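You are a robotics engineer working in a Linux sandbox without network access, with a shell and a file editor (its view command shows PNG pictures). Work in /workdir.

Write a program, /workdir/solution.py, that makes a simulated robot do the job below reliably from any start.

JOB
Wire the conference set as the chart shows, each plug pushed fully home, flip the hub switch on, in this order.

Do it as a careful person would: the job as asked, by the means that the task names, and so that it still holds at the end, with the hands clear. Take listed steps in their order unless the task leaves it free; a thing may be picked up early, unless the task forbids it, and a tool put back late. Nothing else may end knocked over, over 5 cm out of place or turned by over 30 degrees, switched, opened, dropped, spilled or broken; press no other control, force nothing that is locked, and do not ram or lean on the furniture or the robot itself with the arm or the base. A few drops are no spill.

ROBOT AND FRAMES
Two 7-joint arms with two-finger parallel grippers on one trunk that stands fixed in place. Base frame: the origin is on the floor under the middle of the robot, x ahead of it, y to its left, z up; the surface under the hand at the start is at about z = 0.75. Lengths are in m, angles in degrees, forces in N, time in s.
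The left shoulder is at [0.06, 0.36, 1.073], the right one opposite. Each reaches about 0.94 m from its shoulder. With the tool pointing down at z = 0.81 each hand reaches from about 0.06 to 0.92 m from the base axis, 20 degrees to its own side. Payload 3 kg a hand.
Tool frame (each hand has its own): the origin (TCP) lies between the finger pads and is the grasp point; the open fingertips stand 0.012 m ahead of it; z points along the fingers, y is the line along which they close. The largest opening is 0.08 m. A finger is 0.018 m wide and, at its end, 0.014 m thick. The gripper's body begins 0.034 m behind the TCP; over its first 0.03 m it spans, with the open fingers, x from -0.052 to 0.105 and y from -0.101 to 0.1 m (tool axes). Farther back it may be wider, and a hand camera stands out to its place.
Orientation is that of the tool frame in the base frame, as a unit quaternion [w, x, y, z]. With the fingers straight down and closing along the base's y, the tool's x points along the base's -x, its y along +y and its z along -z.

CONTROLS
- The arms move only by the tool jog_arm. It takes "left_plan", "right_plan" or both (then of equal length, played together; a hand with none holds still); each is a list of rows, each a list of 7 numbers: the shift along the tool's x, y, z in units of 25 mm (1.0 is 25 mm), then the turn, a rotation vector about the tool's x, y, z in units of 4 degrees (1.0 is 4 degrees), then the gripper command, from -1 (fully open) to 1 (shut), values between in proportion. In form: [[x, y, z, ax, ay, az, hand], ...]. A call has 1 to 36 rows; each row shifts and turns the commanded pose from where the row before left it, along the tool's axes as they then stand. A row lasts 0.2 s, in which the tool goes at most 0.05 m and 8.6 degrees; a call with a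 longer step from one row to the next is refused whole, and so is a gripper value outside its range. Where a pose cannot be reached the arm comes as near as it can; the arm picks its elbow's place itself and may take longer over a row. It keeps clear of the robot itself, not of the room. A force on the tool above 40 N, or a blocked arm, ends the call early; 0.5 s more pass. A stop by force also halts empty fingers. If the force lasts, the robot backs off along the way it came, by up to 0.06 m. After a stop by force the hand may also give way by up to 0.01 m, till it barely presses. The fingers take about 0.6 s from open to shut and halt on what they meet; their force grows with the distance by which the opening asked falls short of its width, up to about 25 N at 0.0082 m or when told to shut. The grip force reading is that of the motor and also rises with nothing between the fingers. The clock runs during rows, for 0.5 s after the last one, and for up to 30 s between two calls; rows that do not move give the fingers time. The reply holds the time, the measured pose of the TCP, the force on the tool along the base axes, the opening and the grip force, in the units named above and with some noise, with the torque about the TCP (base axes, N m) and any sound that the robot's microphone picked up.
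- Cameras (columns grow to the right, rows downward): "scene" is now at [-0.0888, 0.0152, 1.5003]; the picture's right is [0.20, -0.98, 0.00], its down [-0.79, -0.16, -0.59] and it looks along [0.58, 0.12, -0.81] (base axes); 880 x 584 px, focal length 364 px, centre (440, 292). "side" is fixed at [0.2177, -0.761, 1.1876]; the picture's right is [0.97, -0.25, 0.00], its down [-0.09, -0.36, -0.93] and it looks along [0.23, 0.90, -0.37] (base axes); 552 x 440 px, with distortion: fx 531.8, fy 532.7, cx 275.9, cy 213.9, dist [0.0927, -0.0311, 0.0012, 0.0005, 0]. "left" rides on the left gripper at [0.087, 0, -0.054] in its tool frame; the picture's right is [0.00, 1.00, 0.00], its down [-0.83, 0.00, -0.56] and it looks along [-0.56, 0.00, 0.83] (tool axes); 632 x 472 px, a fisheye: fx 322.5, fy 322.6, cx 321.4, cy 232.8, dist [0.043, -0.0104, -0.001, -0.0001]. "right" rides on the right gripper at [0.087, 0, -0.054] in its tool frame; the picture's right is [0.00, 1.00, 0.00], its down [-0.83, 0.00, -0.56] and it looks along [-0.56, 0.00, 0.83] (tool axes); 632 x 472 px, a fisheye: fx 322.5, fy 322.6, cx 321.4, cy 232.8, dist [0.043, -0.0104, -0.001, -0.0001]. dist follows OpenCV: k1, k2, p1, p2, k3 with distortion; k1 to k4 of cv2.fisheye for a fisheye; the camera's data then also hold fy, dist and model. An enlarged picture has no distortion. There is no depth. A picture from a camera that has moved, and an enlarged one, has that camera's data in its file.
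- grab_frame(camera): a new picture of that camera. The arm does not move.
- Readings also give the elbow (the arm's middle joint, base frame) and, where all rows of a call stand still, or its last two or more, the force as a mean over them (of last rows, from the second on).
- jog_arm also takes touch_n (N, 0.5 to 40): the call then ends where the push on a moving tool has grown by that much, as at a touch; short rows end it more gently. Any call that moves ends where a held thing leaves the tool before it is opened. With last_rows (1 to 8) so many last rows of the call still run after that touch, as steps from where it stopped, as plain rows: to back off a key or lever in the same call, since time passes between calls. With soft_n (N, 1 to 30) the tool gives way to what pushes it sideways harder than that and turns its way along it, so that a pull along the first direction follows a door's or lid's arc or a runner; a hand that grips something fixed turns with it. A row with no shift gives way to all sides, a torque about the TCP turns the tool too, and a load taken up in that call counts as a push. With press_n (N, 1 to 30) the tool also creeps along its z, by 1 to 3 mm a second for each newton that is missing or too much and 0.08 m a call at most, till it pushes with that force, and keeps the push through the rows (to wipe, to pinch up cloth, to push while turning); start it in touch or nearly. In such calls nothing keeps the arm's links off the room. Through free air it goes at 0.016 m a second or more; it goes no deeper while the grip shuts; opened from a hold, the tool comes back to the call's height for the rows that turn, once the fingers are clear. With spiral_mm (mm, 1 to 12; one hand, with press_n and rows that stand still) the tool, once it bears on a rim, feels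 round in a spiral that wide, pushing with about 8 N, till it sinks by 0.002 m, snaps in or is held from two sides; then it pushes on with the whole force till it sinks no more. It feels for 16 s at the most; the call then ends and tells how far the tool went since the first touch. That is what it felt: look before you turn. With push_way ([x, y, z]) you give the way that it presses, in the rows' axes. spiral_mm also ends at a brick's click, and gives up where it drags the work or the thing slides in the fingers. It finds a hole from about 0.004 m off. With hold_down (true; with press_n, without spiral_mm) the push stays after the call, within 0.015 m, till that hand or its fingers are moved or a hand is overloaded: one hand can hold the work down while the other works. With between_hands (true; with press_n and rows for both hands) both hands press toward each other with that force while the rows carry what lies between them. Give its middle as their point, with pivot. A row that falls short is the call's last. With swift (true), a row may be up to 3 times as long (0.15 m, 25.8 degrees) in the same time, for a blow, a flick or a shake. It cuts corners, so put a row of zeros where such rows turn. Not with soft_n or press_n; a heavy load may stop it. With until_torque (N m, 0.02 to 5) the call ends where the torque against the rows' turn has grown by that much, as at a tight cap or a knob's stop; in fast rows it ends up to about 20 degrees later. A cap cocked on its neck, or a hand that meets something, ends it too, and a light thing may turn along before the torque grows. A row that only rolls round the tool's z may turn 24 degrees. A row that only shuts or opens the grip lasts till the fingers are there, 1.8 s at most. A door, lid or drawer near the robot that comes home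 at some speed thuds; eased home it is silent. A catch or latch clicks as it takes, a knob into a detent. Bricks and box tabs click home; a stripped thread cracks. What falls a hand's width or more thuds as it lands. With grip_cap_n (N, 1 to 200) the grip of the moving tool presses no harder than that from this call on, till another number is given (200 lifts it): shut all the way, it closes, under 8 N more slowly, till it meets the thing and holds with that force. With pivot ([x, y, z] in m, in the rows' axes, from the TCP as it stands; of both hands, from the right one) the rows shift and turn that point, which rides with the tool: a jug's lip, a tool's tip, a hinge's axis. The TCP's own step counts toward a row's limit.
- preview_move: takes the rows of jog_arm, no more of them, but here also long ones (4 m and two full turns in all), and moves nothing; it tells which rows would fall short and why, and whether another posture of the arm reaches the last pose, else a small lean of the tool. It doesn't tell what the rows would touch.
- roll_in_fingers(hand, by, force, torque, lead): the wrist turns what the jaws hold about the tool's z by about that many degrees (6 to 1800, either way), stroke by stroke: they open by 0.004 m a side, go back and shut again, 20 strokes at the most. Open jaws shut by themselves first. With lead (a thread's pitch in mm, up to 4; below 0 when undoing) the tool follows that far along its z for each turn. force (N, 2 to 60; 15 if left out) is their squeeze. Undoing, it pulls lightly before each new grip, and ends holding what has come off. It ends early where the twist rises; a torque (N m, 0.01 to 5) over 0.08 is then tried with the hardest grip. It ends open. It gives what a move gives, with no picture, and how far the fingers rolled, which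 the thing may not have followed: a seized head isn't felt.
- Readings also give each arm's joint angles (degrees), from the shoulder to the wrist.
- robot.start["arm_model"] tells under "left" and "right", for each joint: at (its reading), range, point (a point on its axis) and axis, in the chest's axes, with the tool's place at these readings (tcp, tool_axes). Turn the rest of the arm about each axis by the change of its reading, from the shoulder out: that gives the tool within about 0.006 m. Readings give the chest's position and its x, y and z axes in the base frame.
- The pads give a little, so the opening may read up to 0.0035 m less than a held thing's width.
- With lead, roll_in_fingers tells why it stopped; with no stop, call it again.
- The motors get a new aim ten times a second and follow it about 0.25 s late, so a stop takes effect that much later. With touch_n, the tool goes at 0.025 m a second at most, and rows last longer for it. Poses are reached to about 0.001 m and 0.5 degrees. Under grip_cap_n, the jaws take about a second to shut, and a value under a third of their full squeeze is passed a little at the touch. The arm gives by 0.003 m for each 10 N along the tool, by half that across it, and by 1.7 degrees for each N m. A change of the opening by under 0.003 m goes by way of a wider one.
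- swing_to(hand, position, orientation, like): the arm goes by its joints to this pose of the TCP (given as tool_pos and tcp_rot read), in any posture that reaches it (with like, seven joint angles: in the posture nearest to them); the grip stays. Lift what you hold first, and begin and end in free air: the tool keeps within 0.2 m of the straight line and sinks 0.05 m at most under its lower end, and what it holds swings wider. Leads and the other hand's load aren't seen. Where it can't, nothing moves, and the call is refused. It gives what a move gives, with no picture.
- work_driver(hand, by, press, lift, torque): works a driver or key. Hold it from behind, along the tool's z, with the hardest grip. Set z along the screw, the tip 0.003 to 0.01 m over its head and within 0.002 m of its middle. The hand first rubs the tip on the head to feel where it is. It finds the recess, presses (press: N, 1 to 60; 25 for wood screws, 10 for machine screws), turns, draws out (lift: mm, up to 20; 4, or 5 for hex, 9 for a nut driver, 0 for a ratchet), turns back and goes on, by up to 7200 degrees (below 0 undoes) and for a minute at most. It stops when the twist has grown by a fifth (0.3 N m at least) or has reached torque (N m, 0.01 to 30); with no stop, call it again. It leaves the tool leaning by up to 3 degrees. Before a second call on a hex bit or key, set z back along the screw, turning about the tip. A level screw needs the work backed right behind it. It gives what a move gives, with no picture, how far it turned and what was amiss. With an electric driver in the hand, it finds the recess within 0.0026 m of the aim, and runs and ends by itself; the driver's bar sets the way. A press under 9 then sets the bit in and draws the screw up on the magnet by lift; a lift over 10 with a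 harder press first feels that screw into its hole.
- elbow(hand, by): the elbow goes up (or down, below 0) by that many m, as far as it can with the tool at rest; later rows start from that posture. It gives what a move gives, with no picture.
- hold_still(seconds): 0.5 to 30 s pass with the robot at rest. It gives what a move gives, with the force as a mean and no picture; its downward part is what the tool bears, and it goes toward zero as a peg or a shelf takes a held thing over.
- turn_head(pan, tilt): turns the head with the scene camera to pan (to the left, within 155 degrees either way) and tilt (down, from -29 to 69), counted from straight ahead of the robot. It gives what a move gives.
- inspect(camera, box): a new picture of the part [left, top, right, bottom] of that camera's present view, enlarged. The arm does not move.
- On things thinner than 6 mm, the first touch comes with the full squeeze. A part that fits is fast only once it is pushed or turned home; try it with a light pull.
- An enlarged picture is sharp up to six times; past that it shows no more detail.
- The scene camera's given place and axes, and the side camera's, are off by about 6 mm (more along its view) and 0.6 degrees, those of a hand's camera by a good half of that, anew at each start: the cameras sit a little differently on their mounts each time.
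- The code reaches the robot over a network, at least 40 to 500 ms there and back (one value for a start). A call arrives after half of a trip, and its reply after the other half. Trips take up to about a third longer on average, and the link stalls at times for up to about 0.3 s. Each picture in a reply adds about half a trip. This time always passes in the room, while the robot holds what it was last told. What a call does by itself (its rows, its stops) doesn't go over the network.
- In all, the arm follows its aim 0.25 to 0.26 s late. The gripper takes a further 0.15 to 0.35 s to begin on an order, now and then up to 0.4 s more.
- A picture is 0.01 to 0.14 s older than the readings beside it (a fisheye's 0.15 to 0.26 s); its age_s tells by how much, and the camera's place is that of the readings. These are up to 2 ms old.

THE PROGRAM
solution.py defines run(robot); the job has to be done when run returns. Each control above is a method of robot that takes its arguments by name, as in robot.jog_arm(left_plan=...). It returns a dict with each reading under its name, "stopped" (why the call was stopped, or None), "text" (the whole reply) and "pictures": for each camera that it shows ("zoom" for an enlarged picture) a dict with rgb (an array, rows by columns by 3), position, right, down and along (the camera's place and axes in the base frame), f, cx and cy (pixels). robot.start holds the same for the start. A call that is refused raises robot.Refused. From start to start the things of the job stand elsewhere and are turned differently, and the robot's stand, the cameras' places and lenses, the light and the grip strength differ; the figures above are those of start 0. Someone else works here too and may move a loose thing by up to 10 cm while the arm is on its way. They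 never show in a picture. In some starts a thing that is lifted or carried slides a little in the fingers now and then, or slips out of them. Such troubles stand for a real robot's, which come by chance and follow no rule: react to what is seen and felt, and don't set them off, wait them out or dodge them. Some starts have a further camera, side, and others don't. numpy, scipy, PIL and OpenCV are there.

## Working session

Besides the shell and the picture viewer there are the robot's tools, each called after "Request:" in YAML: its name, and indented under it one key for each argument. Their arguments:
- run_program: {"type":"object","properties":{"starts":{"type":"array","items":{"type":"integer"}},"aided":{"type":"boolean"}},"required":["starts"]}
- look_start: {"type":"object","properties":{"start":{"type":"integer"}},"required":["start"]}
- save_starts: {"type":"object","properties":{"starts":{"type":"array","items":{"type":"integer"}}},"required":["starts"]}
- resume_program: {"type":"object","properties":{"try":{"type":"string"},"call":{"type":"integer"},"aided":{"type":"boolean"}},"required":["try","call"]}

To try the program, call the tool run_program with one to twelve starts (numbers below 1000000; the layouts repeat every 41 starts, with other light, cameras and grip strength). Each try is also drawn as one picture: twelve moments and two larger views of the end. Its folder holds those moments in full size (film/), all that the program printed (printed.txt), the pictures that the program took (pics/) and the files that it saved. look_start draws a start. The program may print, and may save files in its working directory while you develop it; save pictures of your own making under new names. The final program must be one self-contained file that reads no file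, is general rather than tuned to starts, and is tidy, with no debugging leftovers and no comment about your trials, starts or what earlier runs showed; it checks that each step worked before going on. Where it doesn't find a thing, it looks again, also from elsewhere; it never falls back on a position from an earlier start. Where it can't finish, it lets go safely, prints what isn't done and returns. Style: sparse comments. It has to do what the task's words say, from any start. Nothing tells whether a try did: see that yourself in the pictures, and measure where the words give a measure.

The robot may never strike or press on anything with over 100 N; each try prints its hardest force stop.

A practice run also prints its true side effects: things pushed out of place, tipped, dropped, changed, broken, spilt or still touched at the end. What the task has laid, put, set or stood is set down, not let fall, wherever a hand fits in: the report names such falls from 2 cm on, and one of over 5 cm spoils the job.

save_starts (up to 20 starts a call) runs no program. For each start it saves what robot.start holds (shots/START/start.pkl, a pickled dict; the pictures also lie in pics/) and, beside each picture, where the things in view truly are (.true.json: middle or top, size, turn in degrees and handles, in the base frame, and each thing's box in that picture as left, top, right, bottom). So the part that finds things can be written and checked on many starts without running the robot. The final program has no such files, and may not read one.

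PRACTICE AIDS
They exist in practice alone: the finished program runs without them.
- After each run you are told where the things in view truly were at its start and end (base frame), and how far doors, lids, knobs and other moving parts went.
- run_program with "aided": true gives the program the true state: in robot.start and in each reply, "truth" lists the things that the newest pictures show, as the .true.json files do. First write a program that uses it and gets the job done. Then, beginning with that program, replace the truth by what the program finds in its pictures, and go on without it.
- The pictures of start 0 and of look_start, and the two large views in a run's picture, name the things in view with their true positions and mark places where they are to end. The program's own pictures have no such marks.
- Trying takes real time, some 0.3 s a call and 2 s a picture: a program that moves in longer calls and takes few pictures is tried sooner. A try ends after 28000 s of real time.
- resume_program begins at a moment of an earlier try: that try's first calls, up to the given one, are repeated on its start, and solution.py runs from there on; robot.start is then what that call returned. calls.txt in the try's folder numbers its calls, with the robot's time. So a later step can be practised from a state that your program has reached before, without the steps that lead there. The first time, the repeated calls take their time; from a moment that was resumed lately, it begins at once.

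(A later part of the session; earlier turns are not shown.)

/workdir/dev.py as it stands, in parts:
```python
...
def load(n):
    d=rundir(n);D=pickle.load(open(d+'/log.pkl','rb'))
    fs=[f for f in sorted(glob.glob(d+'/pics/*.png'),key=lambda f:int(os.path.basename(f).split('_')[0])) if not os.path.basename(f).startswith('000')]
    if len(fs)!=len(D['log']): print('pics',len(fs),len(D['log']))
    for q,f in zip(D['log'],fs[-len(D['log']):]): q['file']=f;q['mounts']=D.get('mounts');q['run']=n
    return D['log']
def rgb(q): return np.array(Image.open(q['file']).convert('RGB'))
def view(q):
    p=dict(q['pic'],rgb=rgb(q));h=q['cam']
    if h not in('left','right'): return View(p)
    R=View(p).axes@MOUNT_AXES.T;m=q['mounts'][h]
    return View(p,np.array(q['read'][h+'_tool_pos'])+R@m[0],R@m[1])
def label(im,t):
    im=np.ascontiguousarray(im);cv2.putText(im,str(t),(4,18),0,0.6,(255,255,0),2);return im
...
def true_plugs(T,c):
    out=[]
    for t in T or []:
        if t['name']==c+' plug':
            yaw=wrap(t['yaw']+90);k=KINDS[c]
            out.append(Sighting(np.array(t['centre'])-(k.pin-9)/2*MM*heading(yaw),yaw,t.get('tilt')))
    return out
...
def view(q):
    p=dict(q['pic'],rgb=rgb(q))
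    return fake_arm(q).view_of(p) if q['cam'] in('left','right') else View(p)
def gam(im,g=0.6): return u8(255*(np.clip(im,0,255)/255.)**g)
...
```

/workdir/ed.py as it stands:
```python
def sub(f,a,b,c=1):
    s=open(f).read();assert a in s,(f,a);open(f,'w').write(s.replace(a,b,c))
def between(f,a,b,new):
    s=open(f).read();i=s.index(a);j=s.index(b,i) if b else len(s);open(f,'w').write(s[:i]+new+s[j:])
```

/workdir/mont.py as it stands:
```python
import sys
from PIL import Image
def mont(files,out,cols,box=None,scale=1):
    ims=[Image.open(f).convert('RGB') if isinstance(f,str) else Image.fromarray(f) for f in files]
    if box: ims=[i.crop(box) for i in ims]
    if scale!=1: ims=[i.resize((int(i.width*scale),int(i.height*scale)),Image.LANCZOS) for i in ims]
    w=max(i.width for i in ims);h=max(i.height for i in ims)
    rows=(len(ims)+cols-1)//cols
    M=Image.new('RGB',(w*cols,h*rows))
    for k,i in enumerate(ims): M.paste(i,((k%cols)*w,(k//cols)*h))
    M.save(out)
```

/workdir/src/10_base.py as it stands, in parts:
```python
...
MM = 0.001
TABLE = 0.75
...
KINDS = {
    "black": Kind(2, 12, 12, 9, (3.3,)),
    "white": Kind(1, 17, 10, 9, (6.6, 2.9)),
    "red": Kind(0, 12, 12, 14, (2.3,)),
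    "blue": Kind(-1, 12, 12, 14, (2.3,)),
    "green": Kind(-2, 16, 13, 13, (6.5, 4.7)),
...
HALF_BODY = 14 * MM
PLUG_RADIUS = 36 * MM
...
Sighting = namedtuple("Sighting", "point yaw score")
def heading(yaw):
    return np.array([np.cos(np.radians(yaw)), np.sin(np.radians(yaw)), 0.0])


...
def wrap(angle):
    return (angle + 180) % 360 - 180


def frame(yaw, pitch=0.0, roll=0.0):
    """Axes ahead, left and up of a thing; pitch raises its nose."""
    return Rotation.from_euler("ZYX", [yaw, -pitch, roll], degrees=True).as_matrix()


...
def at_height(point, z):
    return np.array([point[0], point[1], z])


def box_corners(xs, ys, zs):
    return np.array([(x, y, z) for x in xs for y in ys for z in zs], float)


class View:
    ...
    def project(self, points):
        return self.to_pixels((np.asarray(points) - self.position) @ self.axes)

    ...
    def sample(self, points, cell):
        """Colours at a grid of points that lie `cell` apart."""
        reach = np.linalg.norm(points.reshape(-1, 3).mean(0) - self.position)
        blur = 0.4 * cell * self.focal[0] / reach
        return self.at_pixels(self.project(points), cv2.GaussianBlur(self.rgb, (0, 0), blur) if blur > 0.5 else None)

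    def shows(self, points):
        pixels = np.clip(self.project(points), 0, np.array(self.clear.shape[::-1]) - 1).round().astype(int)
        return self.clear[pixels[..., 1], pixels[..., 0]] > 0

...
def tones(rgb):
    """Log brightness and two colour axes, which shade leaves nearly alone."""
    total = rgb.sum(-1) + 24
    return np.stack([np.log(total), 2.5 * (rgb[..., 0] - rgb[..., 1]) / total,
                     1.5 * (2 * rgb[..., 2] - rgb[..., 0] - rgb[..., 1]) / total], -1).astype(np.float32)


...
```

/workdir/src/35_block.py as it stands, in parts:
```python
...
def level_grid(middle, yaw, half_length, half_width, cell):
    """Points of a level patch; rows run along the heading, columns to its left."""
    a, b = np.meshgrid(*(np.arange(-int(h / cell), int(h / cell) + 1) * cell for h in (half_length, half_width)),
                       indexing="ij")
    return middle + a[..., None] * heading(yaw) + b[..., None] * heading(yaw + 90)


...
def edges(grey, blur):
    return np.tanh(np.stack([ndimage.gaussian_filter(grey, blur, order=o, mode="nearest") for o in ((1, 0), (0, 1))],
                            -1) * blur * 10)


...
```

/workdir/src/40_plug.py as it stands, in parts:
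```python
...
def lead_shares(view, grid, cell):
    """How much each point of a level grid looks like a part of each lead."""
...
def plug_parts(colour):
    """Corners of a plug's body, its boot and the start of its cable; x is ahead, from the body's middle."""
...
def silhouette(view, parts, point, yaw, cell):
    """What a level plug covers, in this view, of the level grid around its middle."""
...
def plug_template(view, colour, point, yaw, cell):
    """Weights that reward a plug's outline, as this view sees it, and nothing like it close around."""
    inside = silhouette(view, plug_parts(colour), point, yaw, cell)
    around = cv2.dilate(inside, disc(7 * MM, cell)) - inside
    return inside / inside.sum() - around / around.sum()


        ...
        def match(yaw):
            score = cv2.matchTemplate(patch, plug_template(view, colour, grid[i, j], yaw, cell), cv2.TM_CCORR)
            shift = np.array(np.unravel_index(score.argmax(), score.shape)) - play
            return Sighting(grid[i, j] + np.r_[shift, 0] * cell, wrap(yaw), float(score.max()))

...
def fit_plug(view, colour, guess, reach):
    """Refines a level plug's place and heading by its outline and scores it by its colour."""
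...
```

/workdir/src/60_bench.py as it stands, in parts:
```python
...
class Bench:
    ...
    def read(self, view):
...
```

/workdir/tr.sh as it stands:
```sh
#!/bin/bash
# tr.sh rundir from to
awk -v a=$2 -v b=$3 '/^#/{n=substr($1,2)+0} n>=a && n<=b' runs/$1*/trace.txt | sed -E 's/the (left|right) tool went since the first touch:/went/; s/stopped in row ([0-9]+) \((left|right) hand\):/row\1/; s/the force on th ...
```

View /workdir/runs/024_start46/film.png

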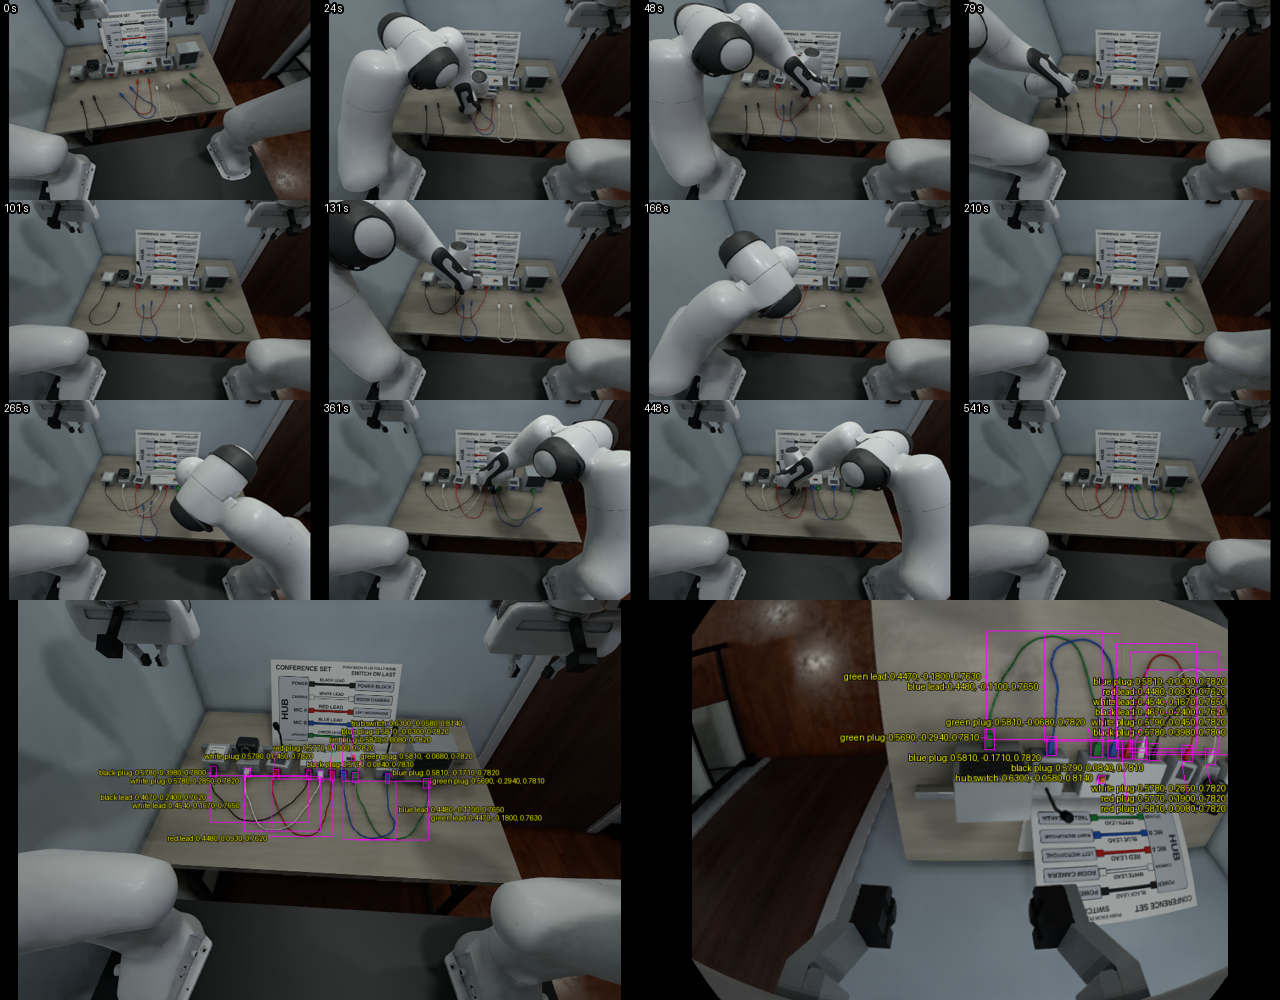

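```bash
cd /workdir && ./tr.sh 024 219 229 | cut -c1-130; ./tr.sh 024 251 258 | cut -c1-130; cat src/40_plug.py; python - <<'E'
exec(open('dev.py').read())
L=load(24)
last=None
for q in L:
    if q['n']>200 and q['truth']:
        s=[(t['name'][:3],t['centre'],t['yaw'],t.get('tilt')) for t in q['truth'] if t['name'] in('black plug','green plug')]
        if q['cam']=='scene': print(q['n'],s)
Q=[q for q in L if q['tag'].startswith('press_home')]+[q for q in L if q['n'] in(66,76)]
mont([label(cv2.resize(gam(rgb(q)),(400,400)),'%s'%(q['n'])) for q in Q],'v/a.png',4)
E
```

```text
#219 397.8 l wire_end [ 500.2 -167.1 978.8] F [0.0, 0.2, -0.8] w 0.0191 [ 87 28 -37 107 -5 35 56] e158 
#220 401.0 l rest [ 449.8 355.7 1220.2] F [-0.6, -0.1, 0.9] w 0.0191 [ 0 -31 0 127 0 84 1] e362 
#221 403.0 r rest [ 450.1 -344.9 1219.8] F [0.1, 0.1, -0.1] w 0.0187 [ 0 -30 1 127 1 84 1] e-359 
 > bench 222 plugged 10 empty 2 [0, 0, 0, 0, 0]
 > boot_grip black device Grip(l [550. 399.] yaw -1 p0 roll 0 style None hold None)
#223 406.1 l hover [534.1 399.1 980.1] F [0.6, -0.1, 1.0] w 0.0191 [ -2 -5 -3 139 0 46 -6] e367 [ -4 -2 0 136 0 46 -5]
#224 407.5 l hover [533.9 400.4 863.3] F [0.0, -0.2, 0.4] w 0.0191 [ -2 10 -3 142 1 28 -7] e366 
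#225 408.6 l press_home [533.8 400.4 863.3] F [-0.1, 0.4, -0.3] w 0.0191 
 > fit_plug black S([584.8 405.7] -2.0 0.34)
#227 410.3 l press_home [555.9 406.8 808.5] F [0.7, 0.1, 0.4] w 0.0191 
#228 411.1 l press_home [556.9 405.9 807.1] F [0.8, -0.5, -0.2] w 0.0191 
#229 412.5 l press_home [557.5 405.9 798.9] F [-0.1, 1.0, 0.2] w 0.0191 touch
#251 442.1 r hover [527. 79.2 980. ] F [0.2, -0.3, 0.2] w 0.0187 [ 45 21 -2 104 1 55 40] e-224 [ 45 23 -3 101 2 56 39]
#252 443.6 r hover [527.5 77.6 865.7] F [0.8, 0.0, -0.7] w 0.0187 [ 44 31 -2 107 1 42 40] e-195 
#253 444.6 r press_home [527.4 77.8 866. ] F [0.5, -0.5, 0.1] w 0.0187 
 > fit_plug black S([577.4 85.2] 19.8 0.48)
#255 446.3 r press_home [549.7 84.4 807.8] F [0.3, 0.0, -0.3] w 0.0187 
#256 447.7 r press_home [548.8 83.8 798.1] F [0.2, -0.4, 0.1] w 0.0187 touch
#257 448.5 r let_go [548.9 83.9 798.4] F [0.3, -0.6, 0.6] w 0.0187 
#258 449.9 r let_go [518.8 83.6 858.5] F [0.3, 0.0, 0.3] w 0.0187 
 > press_home black hub None
 > boot_grip white hub Grip(r [551. 46.] yaw 2 p0 roll 0 style None hold None)


def disc(width, cell):
    return cv2.getStructuringElement(cv2.MORPH_ELLIPSE, (int(width / cell) | 1,) * 2)


def ramp(value, low, high):
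    return np.clip((value - low) / (high - low), 0, 1).astype(np.float32)


def lead_shares(view, grid, cell):
    """How much each point of a level grid looks like a part of each lead."""
    rgb = view.sample(grid, cell)
    shown = view.shows(grid)
    light, red, blue = np.moveaxis(tones(rgb * 100 / np.median(rgb[shown if shown.any() else ~shown] + 1, axis=0)), -1, 0)
    grey = ramp(np.hypot(red, blue), 0.45, 0.25) * shown
    pale = (light + 1.5 * blue * grey).astype(np.float32)
    thin, wide = disc(7 * MM, cell), disc(30 * MM, cell)
    floor = cv2.morphologyEx(cv2.morphologyEx(pale, cv2.MORPH_CLOSE, thin), cv2.MORPH_OPEN, wide)
    usual = cv2.medianBlur(np.clip((pale - 4) * 80, 0, 255).astype(np.uint8), int(0.06 / cell) | 1) / 80 + 4
    floor = np.maximum(floor, usual - 0.05)
    ceiling = cv2.morphologyEx(cv2.morphologyEx(light, cv2.MORPH_OPEN, thin), cv2.MORPH_CLOSE, wide)
    fringe = cv2.dilate(ramp(blue, 0.35, 0.6), disc(6 * MM, cell))
    return {"black": ramp(ceiling - light, 0.4, 0.8) * grey, "white": ramp(pale - floor, 0.12, 0.4) * grey * (1 - fringe),
            "red": ramp(red, 0.3, 0.8) * shown, "blue": ramp(blue, 0.35, 0.8) * shown,
            "green": ramp(-red - np.maximum(blue, 0), 0.25, 0.6) * shown}


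def plug_parts(colour):
    """Corners of a plug's body, its boot and the start of its cable; x is ahead, from the body's middle."""
    half = np.array([HALF_BODY / MM, KINDS[colour].width / 2, KINDS[colour].height / 2])
    body = np.vstack([box_corners(*[(-h, h) for h in half - 1.2 * (1 - axis)]) for axis in np.eye(3)])
    rings = [[(x, r * np.cos(t), r * np.sin(t)) for t in np.arange(8) * np.pi / 4]
             for x, r in ((-14, 4.5), (-23, 3.2), (-23, 2.1), (-33, 2.1))]
    return [body * MM, np.vstack(rings[:2]) * MM, np.vstack(rings[2:]) * MM]


def silhouette(view, parts, point, yaw, cell):
    """What a level plug covers, in this view, of the level grid around its middle."""
    half = int(PLUG_RADIUS / cell)
    image = np.zeros((6 * half + 3,) * 2, np.float32)
    for part in parts:
        cells = (view.slide_to(point + part @ frame(yaw).T, point[2]) - point)[:, 1::-1] / cell + half
        cv2.fillConvexPoly(image, cv2.convexHull(np.round(48 * cells + 16).astype(np.int32)), 1, shift=4)
    return cv2.resize(image, (2 * half + 1,) * 2, interpolation=cv2.INTER_AREA)


def plug_template(view, colour, point, yaw, cell):
    """Weights that reward a plug's outline, as this view sees it, and nothing like it close around."""
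    inside = silhouette(view, plug_parts(colour), point, yaw, cell)
    around = cv2.dilate(inside, disc(7 * MM, cell)) - inside
    return inside / inside.sum() - around / around.sum()


def match_plugs(view, colour, grid, cell, share):
    """Plugs of this colour on a level grid, best first."""
    body = cv2.GaussianBlur(share, (0, 0), 5 * MM / cell)
    peaks = np.argwhere((body > 0.35) & (body == ndimage.maximum_filter(body, int(0.016 / cell))))
    play = int(0.012 / cell)
    margin = int(PLUG_RADIUS / cell) + play
    padded = np.pad(share, margin)
    found = []
    for i, j in sorted(peaks, key=lambda p: -body[tuple(p)])[:12]:
        patch = padded[i:i + 2 * margin + 1, j:j + 2 * margin + 1]

        def match(yaw):
            score = cv2.matchTemplate(patch, plug_template(view, colour, grid[i, j], yaw, cell), cv2.TM_CCORR)
            shift = np.array(np.unravel_index(score.argmax(), score.shape)) - play
            return Sighting(grid[i, j] + np.r_[shift, 0] * cell, wrap(yaw), float(score.max()))

        rough = max(map(match, range(-180, 180, 12)), key=lambda s: s.score)
        found.append(max(map(match, range(rough.yaw - 8, rough.yaw + 9)), key=lambda s: s.score))
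    return distinct(found, 18 * MM)


def likeness(rgb, colour):
    """Rises where a picture passes from its surroundings onto a plug of this colour."""
    light, red, blue = np.moveaxis(tones(rgb), -1, 0)
    return {"black": -1.5 * light, "white": 2 * light, "red": red, "blue": blue, "green": -red}[colour]


def fit_plug(view, colour, guess, reach):
    """Refines a level plug's place and heading by its outline and scores it by its colour."""
    best, turns = guess, np.arange(-16, 17, 4)
    # The shaded back of a white plug can't be told from the table.
    for cell, rear in ((0.7 * MM, -1), (0.3 * MM, -9 * MM if colour == "white" else -1)):
        middle, yaws, best = best.point, best.yaw + turns, best._replace(score=-1.0)
        near = level_grid(np.zeros(3), 0, PLUG_RADIUS, PLUG_RADIUS, cell)
        grid = level_grid(middle, 0, reach + PLUG_RADIUS, reach + PLUG_RADIUS, cell)
        image = edges(likeness(view.sample(grid, cell), colour), 1.0) * view.shows(grid)[..., None]
        for yaw in yaws:
            template = edges(0.1 * silhouette(view, plug_parts(colour)[:2], middle, yaw, cell), 1.0)
            template[near @ heading(yaw) < rear] = 0
            score = cv2.matchTemplate(image, template, cv2.TM_CCORR) / np.abs(template).sum()
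            i, j = np.unravel_index(score.argmax(), score.shape)
            if score[i, j] > best.score:
                best = Sighting(grid[i + len(near) // 2, j + len(near) // 2], wrap(yaw), score[i, j])
        reach, turns = 7 * MM, np.arange(-3, 3.1, 0.5)
    share = lead_shares(view, level_grid(best.point, 0, PLUG_RADIUS, PLUG_RADIUS, MM), MM)[colour]
    return best._replace(score=float((share * plug_template(view, colour, best.point, best.yaw, MM)).sum()))
202 [('bla', [0.579, 0.398, 0.782], -90.0, 91), ('bla', [0.57, 0.08, 0.782], -87.0, 91), ('gre', [0.579, -0.071, 0.782], -89.0, 90), ('gre', [0.568, -0.294, 0.782], -88.0, 90)]
222 [('bla', [0.579, 0.398, 0.782], -90.0, 91), ('bla', [0.57, 0.08, 0.782], -87.0, 91), ('gre', [0.579, -0.071, 0.782], -88.0, 90), ('gre', [0.568, -0.294, 0.782], -88.0, 90)]
316 [('bla', [0.578, 0.398, 0.78], -90.0, 95), ('bla', [0.579, 0.084, 0.781], -90.0, 93), ('gre', [0.581, -0.068, 0.782], -90.0, 91), ('gre', [0.569, -0.294, 0.781], -88.0, 91)]
```

View /workdir/v/a.png

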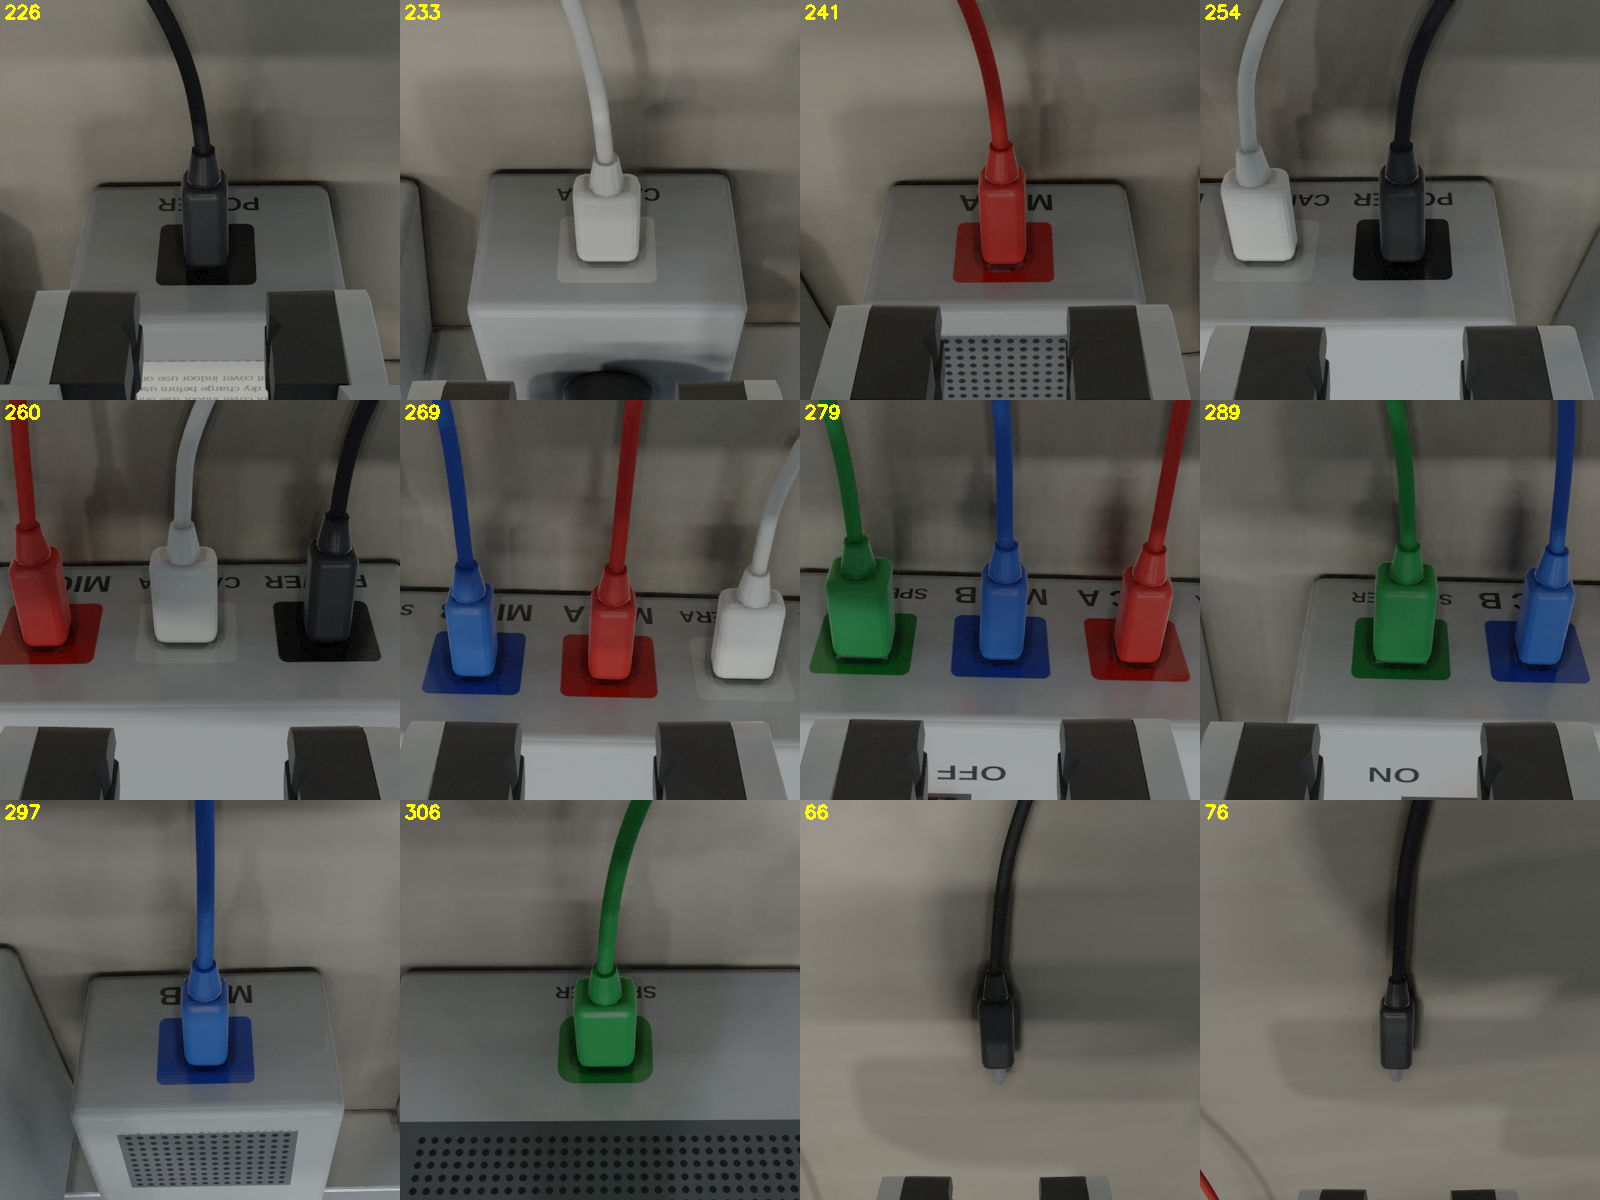

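```bash
cd /workdir && cat > t8.py <<'E'
exec(open('dev.py').read())
rng=np.random.default_rng(0)
def cases(runs,tag='pick_up'):
    for r in runs:
        for d in glob.glob('runs/%s*'%r):
            for q in load(d):
                if q['tag'].startswith(tag) and q['truth'] and q['cam']!='scene': yield d[5:8],q
if __name__=='__main__':
  E={c:[] for c in KINDS};ims=[]
  for r,q in cases(['013','014','015','017','018','022','023','024']+sys.argv[1:]):
    c=q['tag'].split()[1] if len(q['tag'].split())>1 else None
    if not c: continue
    v=view(q);T=true_plugs(q['truth'],c)
    if not T: continue
    p=min(T,key=lambda p:np.linalg.norm(v.project(p.point)-np.array(v.rgb.shape[1::-1])/2))
    g=Sighting(at_height(p.point+rng.normal(0,0.003,3),TABLE+KINDS[c].height/2*MM),p.yaw+rng.normal(0,5),1)
    f=fit_plug(v,c,g,12*MM);e=(f.point-p.point)@frame(p.yaw)/MM
    E[c].append((*e[:2],wrap(f.yaw-p.yaw),f.score))
    if abs(e[1])>1.5 or abs(e[0])>3 or abs(wrap(f.yaw-p.yaw))>4 or (r,q['n'])==('024',66):
        print(r,q['n'],c,e.round(1),'yaw',round(wrap(f.yaw-p.yaw),1),round(f.score,2),'z',p.point[2],'tilt',p.score)
        im=gam(v.rgb);cv2.polylines(im,[cv2.convexHull(v.project(f.point+plug_parts(c)[0]@frame(f.yaw).T).round().astype(np.int32))],True,(255,255,0),1)
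        x,y=v.project(p.point).astype(int);ims.append(label(cv2.resize(im[max(y-110,0):y+90,max(x-100,0):x+100],(300,300)),(r,q['n'])))
  for c in KINDS: a=np.array(E[c]);print(c,len(a),a.mean(0).round(2),a.std(0).round(2),a[:,3].min().round(2))
  mont(ims[:12],'v/a.png',6)
E
python t8.py
```

```text
015 259 red [ 4.7 -0.3 -5. ] yaw 2.0 0.76 z 0.761 tilt 106
015 164 red [ 0.3 -1.7  0. ] yaw 24.2 0.75 z 0.756 tilt 90
015 222 blue [ 4.6 -0.3  0. ] yaw 0.1 0.74 z 0.756 tilt 90
024 66 black [-0.1  2.   0. ] yaw -4.6 0.56 z 0.756 tilt 90
black 15 [-0.56  0.81 -1.19  0.69] [0.46 0.49 1.13 0.08] 0.56
white 15 [-0.1   0.05 -0.18  0.67] [0.49 0.35 0.67 0.05] 0.6
red 21 [ 0.25 -0.02  1.26  0.82] [1.23 0.52 5.18 0.04] 0.75
blue 16 [ 0.86 -0.07  0.06  0.81] [1.06 0.3  0.28 0.05] 0.74
green 19 [ 0.22 -0.06 -0.33  0.85] [0.55 0.41 0.83 0.01] 0.82
```

View /workdir/v/a.png

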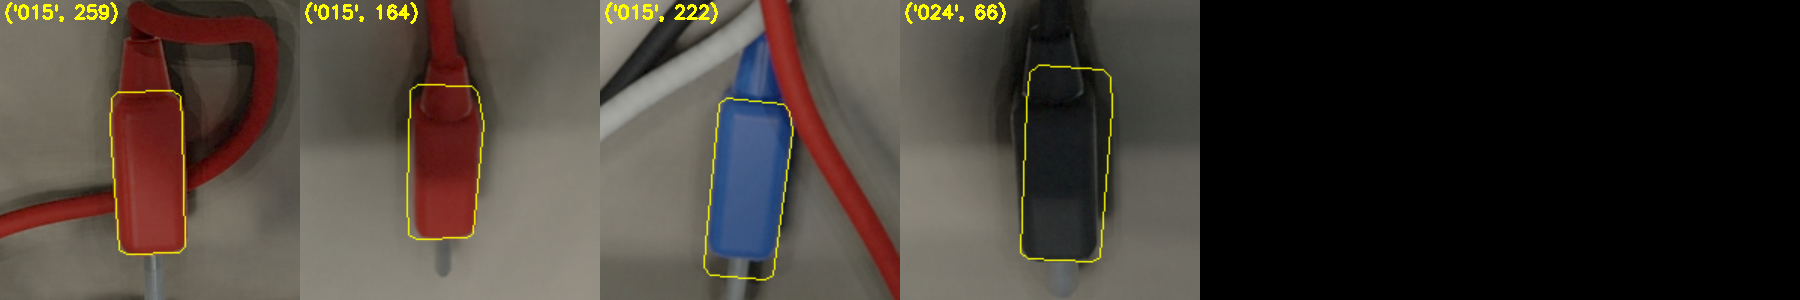

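```bash
cd /workdir && cat > t9.py <<'E'
exec(open('t8.py').read().split("if __name__")[0])
C=[]
for r,q in list(cases(['010','011','012','013','014','015','017','018','022','023','024']))+list(cases(['009'],'hover')):
    if not q['tag'].endswith('black'): continue
    v=view(q);T=true_plugs(q['truth'],'black')
    if not T: continue
    p=min(T,key=lambda p:np.linalg.norm(v.project(p.point)-np.array(v.rgb.shape[1::-1])/2))
    if p.point[2]<0.757: C.append((v,p,Sighting(at_height(p.point+rng.normal(0,0.003,3),0.756),p.yaw+rng.normal(0,5),1)))
print(len(C))
for a,b in ((1.5,0),(0.6,0),(0.3,0),(0.6,2),(0.6,4),(0.3,2)):
    def likeness(rgb,colour):
        light, red, blue = np.moveaxis(tones(rgb), -1, 0);return -a*light+b*blue
    E=[]
    for v,p,g in C:
        f=fit_plug(v,'black',g,12*MM);e=(f.point-p.point)@frame(p.yaw)/MM;E.append((*e[:2],wrap(f.yaw-p.yaw),f.score))
    E=np.array(E);print(a,b,E.mean(0).round(2),E.std(0).round(2),np.abs(E).max(0).round(1),E[:,3].min().round(2))
E
python t9.py
```

```text
Traceback (most recent call last):
  File "/workdir/t9.py", line 3, in <module>
    for r,q in list(cases(['010','011','012','013','014','015','017','018','022','023','024']))+list(cases(['009'],'hover')):
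               ~~~~^^^^^^^^^^^^^^^^^^^^^^^^^^^^^^^^^^^^^^^^^^^^^^^^^^^^^^^^^^^^^^^^^^^^^^^^^^^^
  File "<string>", line 6, in cases
  File "<string>", line 8, in load
EOFError: Ran out of input
```

```bash
cd /workdir && sed -i "s/'010','011','012',//" t9.py && python t9.py
```

```text
23
1.5 0 [-0.64  0.85 -1.04  0.67] [0.46 0.46 0.96 0.07] [1.6 2.  4.5 0.8] 0.52
0.6 0 [-0.64  0.79 -1.04  0.67] [0.48 0.47 0.97 0.07] [1.6 2.  4.5 0.8] 0.52
0.3 0 [-0.62  0.7  -0.89  0.66] [0.51 0.4  0.6  0.08] [1.8 1.5 2.2 0.8] 0.5
0.6 2 [-0.64  0.7  -1.22  0.67] [0.51 0.49 0.96 0.07] [1.8 2.  4.  0.8] 0.52
0.6 4 [-0.65  0.54 -1.26  0.66] [0.46 0.58 0.98 0.08] [1.4 2.4 2.5 0.8] 0.5
0.3 2 [-0.64  0.61 -1.    0.66] [0.49 0.45 0.86 0.08] [1.8 1.5 2.2 0.8] 0.51
```

```bash
cd /workdir && python - <<'E'
from ed import *
f='src/40_plug.py'
sub(f,'"black": -1.5 * light','"black": 30 * np.exp(-light)')
between(f,'def fit_plug',None,'''def match_outline(view, colour, guess, reach, cell, turns, shapes, rear=-np.inf):
    """Place, heading and number of the shape whose outline fits best; what lies behind `rear` doesn't count."""
    near = level_grid(np.zeros(3), 0, PLUG_RADIUS, PLUG_RADIUS, cell)
    grid = level_grid(guess.point, 0, reach + PLUG_RADIUS, reach + PLUG_RADIUS, cell)
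    image = edges(likeness(view.sample(grid, cell), colour), 1.0) * view.shows(grid)[..., None]
    found = []
    for yaw, (number, parts) in product(guess.yaw + np.array(turns), enumerate(shapes)):
        template = edges(0.1 * silhouette(view, parts, guess.point, yaw, cell), 1.0)
        template[near @ heading(yaw) < rear] = 0
        score = cv2.matchTemplate(image, template, cv2.TM_CCORR) / np.abs(template).sum()
        i, j = np.unravel_index(score.argmax(), score.shape)
        found.append((Sighting(grid[i + len(near) // 2, j + len(near) // 2], wrap(yaw), score[i, j]), number))
    return max(found, key=lambda match: match[0].score)


def fit_plug(view, colour, guess, reach):
    """Refines a level plug's place and heading by its outline and scores it by its colour."""
    shapes = [plug_parts(colour)[:2]]
    plug, _ = match_outline(view, colour, guess, reach, 0.7 * MM, range(-16, 17, 4), shapes)
    # The shaded back of a white plug can't be told from the table.
    plug, _ = match_outline(view, colour, plug, 7 * MM, 0.3 * MM, np.arange(-3, 3.1, 0.5), shapes,
                            -9 * MM if colour == "white" else -np.inf)
    share = lead_shares(view, level_grid(plug.point, 0, PLUG_RADIUS, PLUG_RADIUS, MM), MM)[colour]
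    return plug._replace(score=float((share * plug_template(view, colour, plug.point, plug.yaw, MM)).sum()))


def fit_seated_plug(view, colour, guess):
    """A plug in its socket, and how far its body stands off the socket's plate."""
    gaps = np.arange(0, 10, 0.5) * MM
    plate = box_corners([HALF_BODY / MM], (-13.5, 13.5), (-12.5, 10.5)) * MM
    shapes = [plug_parts(colour)[:2] + [plate + [gap, 0, 0]] for gap in gaps]
    plug, _ = match_outline(view, colour, guess, 0.025, 0.7 * MM, range(-16, 17, 4), shapes[::4])
    plug, number = match_outline(view, colour, plug, 3 * MM, 0.35 * MM, range(-3, 4), shapes)
    return plug, gaps[number]
''')
E
cat > t10.py <<'E'
exec(open('t8.py').read().split("if __name__")[0])
E={c:[] for c in KINDS};ims=[]
runs=sys.argv[1:] or ['023','024']
for r,q in list(cases(runs,'press_home'))+list(cases(runs,'inspect')):
    v=view(q)
    for c in KINDS:
      for p in true_plugs(q['truth'],c):
        if p.point[2]<0.775 or np.linalg.norm(v.project(p.point)/v.rgb.shape[0]-0.5)>0.36: continue
        g=Sighting(at_height(p.point+rng.normal(0,0.005,3),0.782),p.yaw+rng.normal(0,4),1);t=time.time()
        f,gap=fit_seated_plug(v,c,g);e=(f.point-p.point)@frame(p.yaw)/MM
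        print(r,q['n'],c,e[:2].round(1),'yaw %.1f score %.3f gap %.1f tilt %d  %.1fs'%(wrap(f.yaw-p.yaw),f.score,gap/MM,p.score,time.time()-t))
E
python t10.py; python t8.py | tail -5
```

```text
023 346 blue [1.7 0.3] yaw -0.6 score 0.833 gap 2.0 tilt 91  0.7s
024 226 black [-0.2  0.4] yaw 0.8 score 0.505 gap 0.0 tilt 91  0.7s
024 233 white [0.3 0.7] yaw 0.2 score 0.684 gap 0.0 tilt 90  0.7s
024 241 red [-0.3  1.3] yaw 0.1 score 0.786 gap 0.0 tilt 91  0.7s
024 254 black [1.2 0.5] yaw 0.2 score 0.517 gap 0.0 tilt 91  0.7s
024 254 white [1.2 0.8] yaw -0.6 score 0.467 gap 0.0 tilt 90  0.7s
024 260 black [0.7 1.1] yaw -2.7 score 0.448 gap 0.0 tilt 94  0.7s
024 260 white [0.9 0.4] yaw 0.2 score 0.548 gap 0.0 tilt 90  0.7s
024 269 red [ 1.3 -0.4] yaw 0.4 score 0.788 gap 0.0 tilt 90  0.7s
024 269 blue [ 1.3 -0.3] yaw -0.0 score 0.739 gap 0.0 tilt 90  0.7s
024 279 red [1.4 0.5] yaw 0.1 score 0.721 gap 0.0 tilt 91  0.7s
024 279 blue [1.3 0.2] yaw -0.2 score 0.777 gap 0.0 tilt 90  0.7s
024 279 green [0.9 0.6] yaw -0.8 score 0.610 gap 0.0 tilt 90  0.7s
024 289 green [1.  0.5] yaw -0.4 score 0.690 gap 0.0 tilt 90  0.7s
024 297 blue [1.4 0.4] yaw -0.6 score 0.786 gap 0.0 tilt 90  0.7s
024 306 green [2.7 0.4] yaw 0.0 score 0.627 gap 3.0 tilt 90  0.7s
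black 15 [-0.94  0.78 -0.36  0.67] [1.64 0.4  1.1  0.09] 0.47
white 15 [-0.1   0.05 -0.18  0.67] [0.49 0.35 0.67 0.05] 0.6
red 21 [ 0.25 -0.02  1.26  0.82] [1.23 0.52 5.18 0.04] 0.75
blue 16 [ 0.86 -0.07  0.06  0.81] [1.06 0.3  0.28 0.05] 0.74
green 19 [ 0.22 -0.06 -0.33  0.85] [0.55 0.41 0.83 0.01] 0.82
```

```bash
cd /workdir && python - <<'E'
from ed import *
f='src/40_plug.py'
sub(f,'"black": 30 * np.exp(-light)','"black": -0.3 * light')
sub(f,'np.arange(0, 10, 0.5) * MM','np.arange(-2, 10, 0.5) * MM')
E
cat >> t10.py <<'E'
        im=gam(v.rgb);s=3;x,y=v.project(p.point).astype(int);o=np.array([x-110,y-110]);im=cv2.resize(im[o[1]:o[1]+220,o[0]:o[0]+220],None,fx=s,fy=s,interpolation=cv2.INTER_CUBIC)
        for part in plug_parts(c)[:2]+[box_corners([14+gap/MM],(-13.5,13.5),(-12.5,10.5))*MM]:
            cv2.polylines(im,[cv2.convexHull(((v.project(f.point+part@frame(f.yaw).T)-o+0.5)*s-0.5).round().astype(np.int32))],True,(255,255,0),1)
        ims.append(label(cv2.resize(im,(400,400),interpolation=cv2.INTER_AREA),(q['n'],round(gap/MM,1))))
mont(ims[-16:],'v/a.png',4)
E
python t10.py
```

```text
023 346 blue [1.7 0.3] yaw -0.6 score 0.833 gap 2.0 tilt 91  1.0s
024 226 black [1.2 0.4] yaw -0.2 score 0.459 gap -1.5 tilt 91  0.9s
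024 233 white [1.  0.7] yaw 0.2 score 0.723 gap -1.0 tilt 90  1.0s
024 241 red [0.8 1.1] yaw 0.1 score 0.822 gap -1.0 tilt 91  1.0s
024 254 black [2.9 0.4] yaw 0.2 score 0.486 gap -2.0 tilt 91  1.0s
024 254 white [1.9 0.8] yaw -0.6 score 0.491 gap -1.0 tilt 90  1.0sTraceback (most recent call last):
  File "/workdir/t10.py", line 12, in <module>
    im=gam(v.rgb);s=3;x,y=v.project(p.point).astype(int);o=np.array([x-110,y-110]);im=cv2.resize(im[o[1]:o[1]+220,o[0]:o[0]+220],None,fx=s,fy=s,interpolation=cv2.INTER_CUBIC)
                                                                                      ~~~~~~~~~~^^^^^^^^^^^^^^^^^^^^^^^^^^^^^^^^^^^^^^^^^^^^^^^^^^^^^^^^^^^^^^^^^^^^^^^^^^^^^^
cv2.error: OpenCV(4.12.0) /io/opencv/modules/imgproc/src/resize.cpp:4208: error: (-215:Assertion failed) !ssize.empty() in function 'resize'
```

View /workdir/v/a.png

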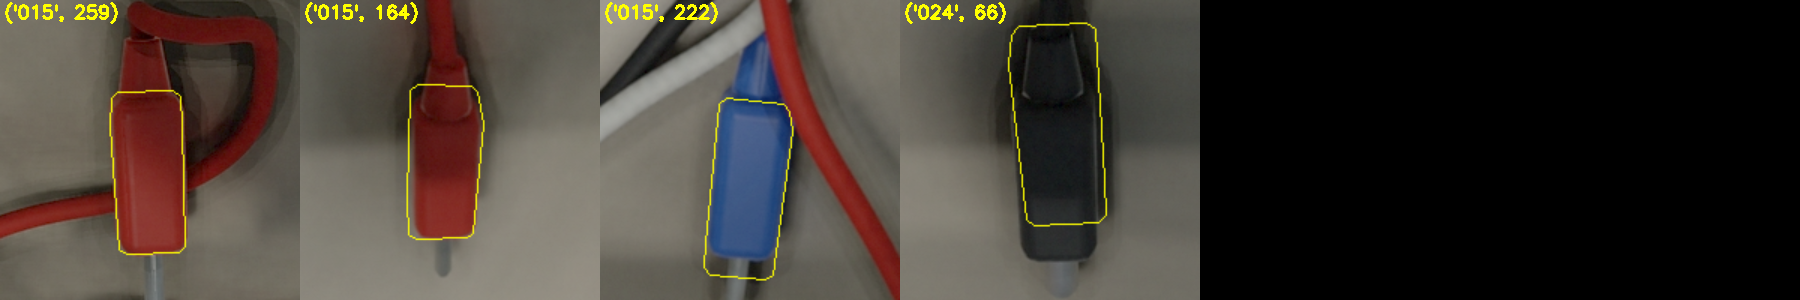

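```bash
cd /workdir && sed -i 's/o=np.array(\[x-110,y-110\])/o=np.maximum([x-110,y-110],0)/' t10.py && python t10.py | tail -10
```

```text
024 260 black [ 2.4 -0. ] yaw 0.3 score 0.387 gap -2.0 tilt 94  0.9s
024 260 white [1.6 0.7] yaw 0.2 score 0.582 gap -1.0 tilt 90  0.9s
024 269 red [ 2.7 -0.4] yaw 0.4 score 0.809 gap -1.5 tilt 90  0.9s
024 269 blue [ 2.7 -0.3] yaw -0.0 score 0.776 gap -1.5 tilt 90  0.9s
024 279 red [2.8 0.5] yaw 0.1 score 0.757 gap -1.5 tilt 91  0.9s
024 279 blue [3.1 0.2] yaw -0.2 score 0.810 gap -2.0 tilt 90  0.9s
024 279 green [2.  0.7] yaw 0.2 score 0.663 gap -1.5 tilt 90  0.9s
024 289 green [2.4 0.5] yaw -0.4 score 0.728 gap -1.5 tilt 90  0.9s
024 297 blue [3.2 0.4] yaw -0.6 score 0.821 gap -2.0 tilt 90  0.9s
024 306 green [3.1 0.3] yaw 0.0 score 0.627 gap -1.5 tilt 90  0.9s
```

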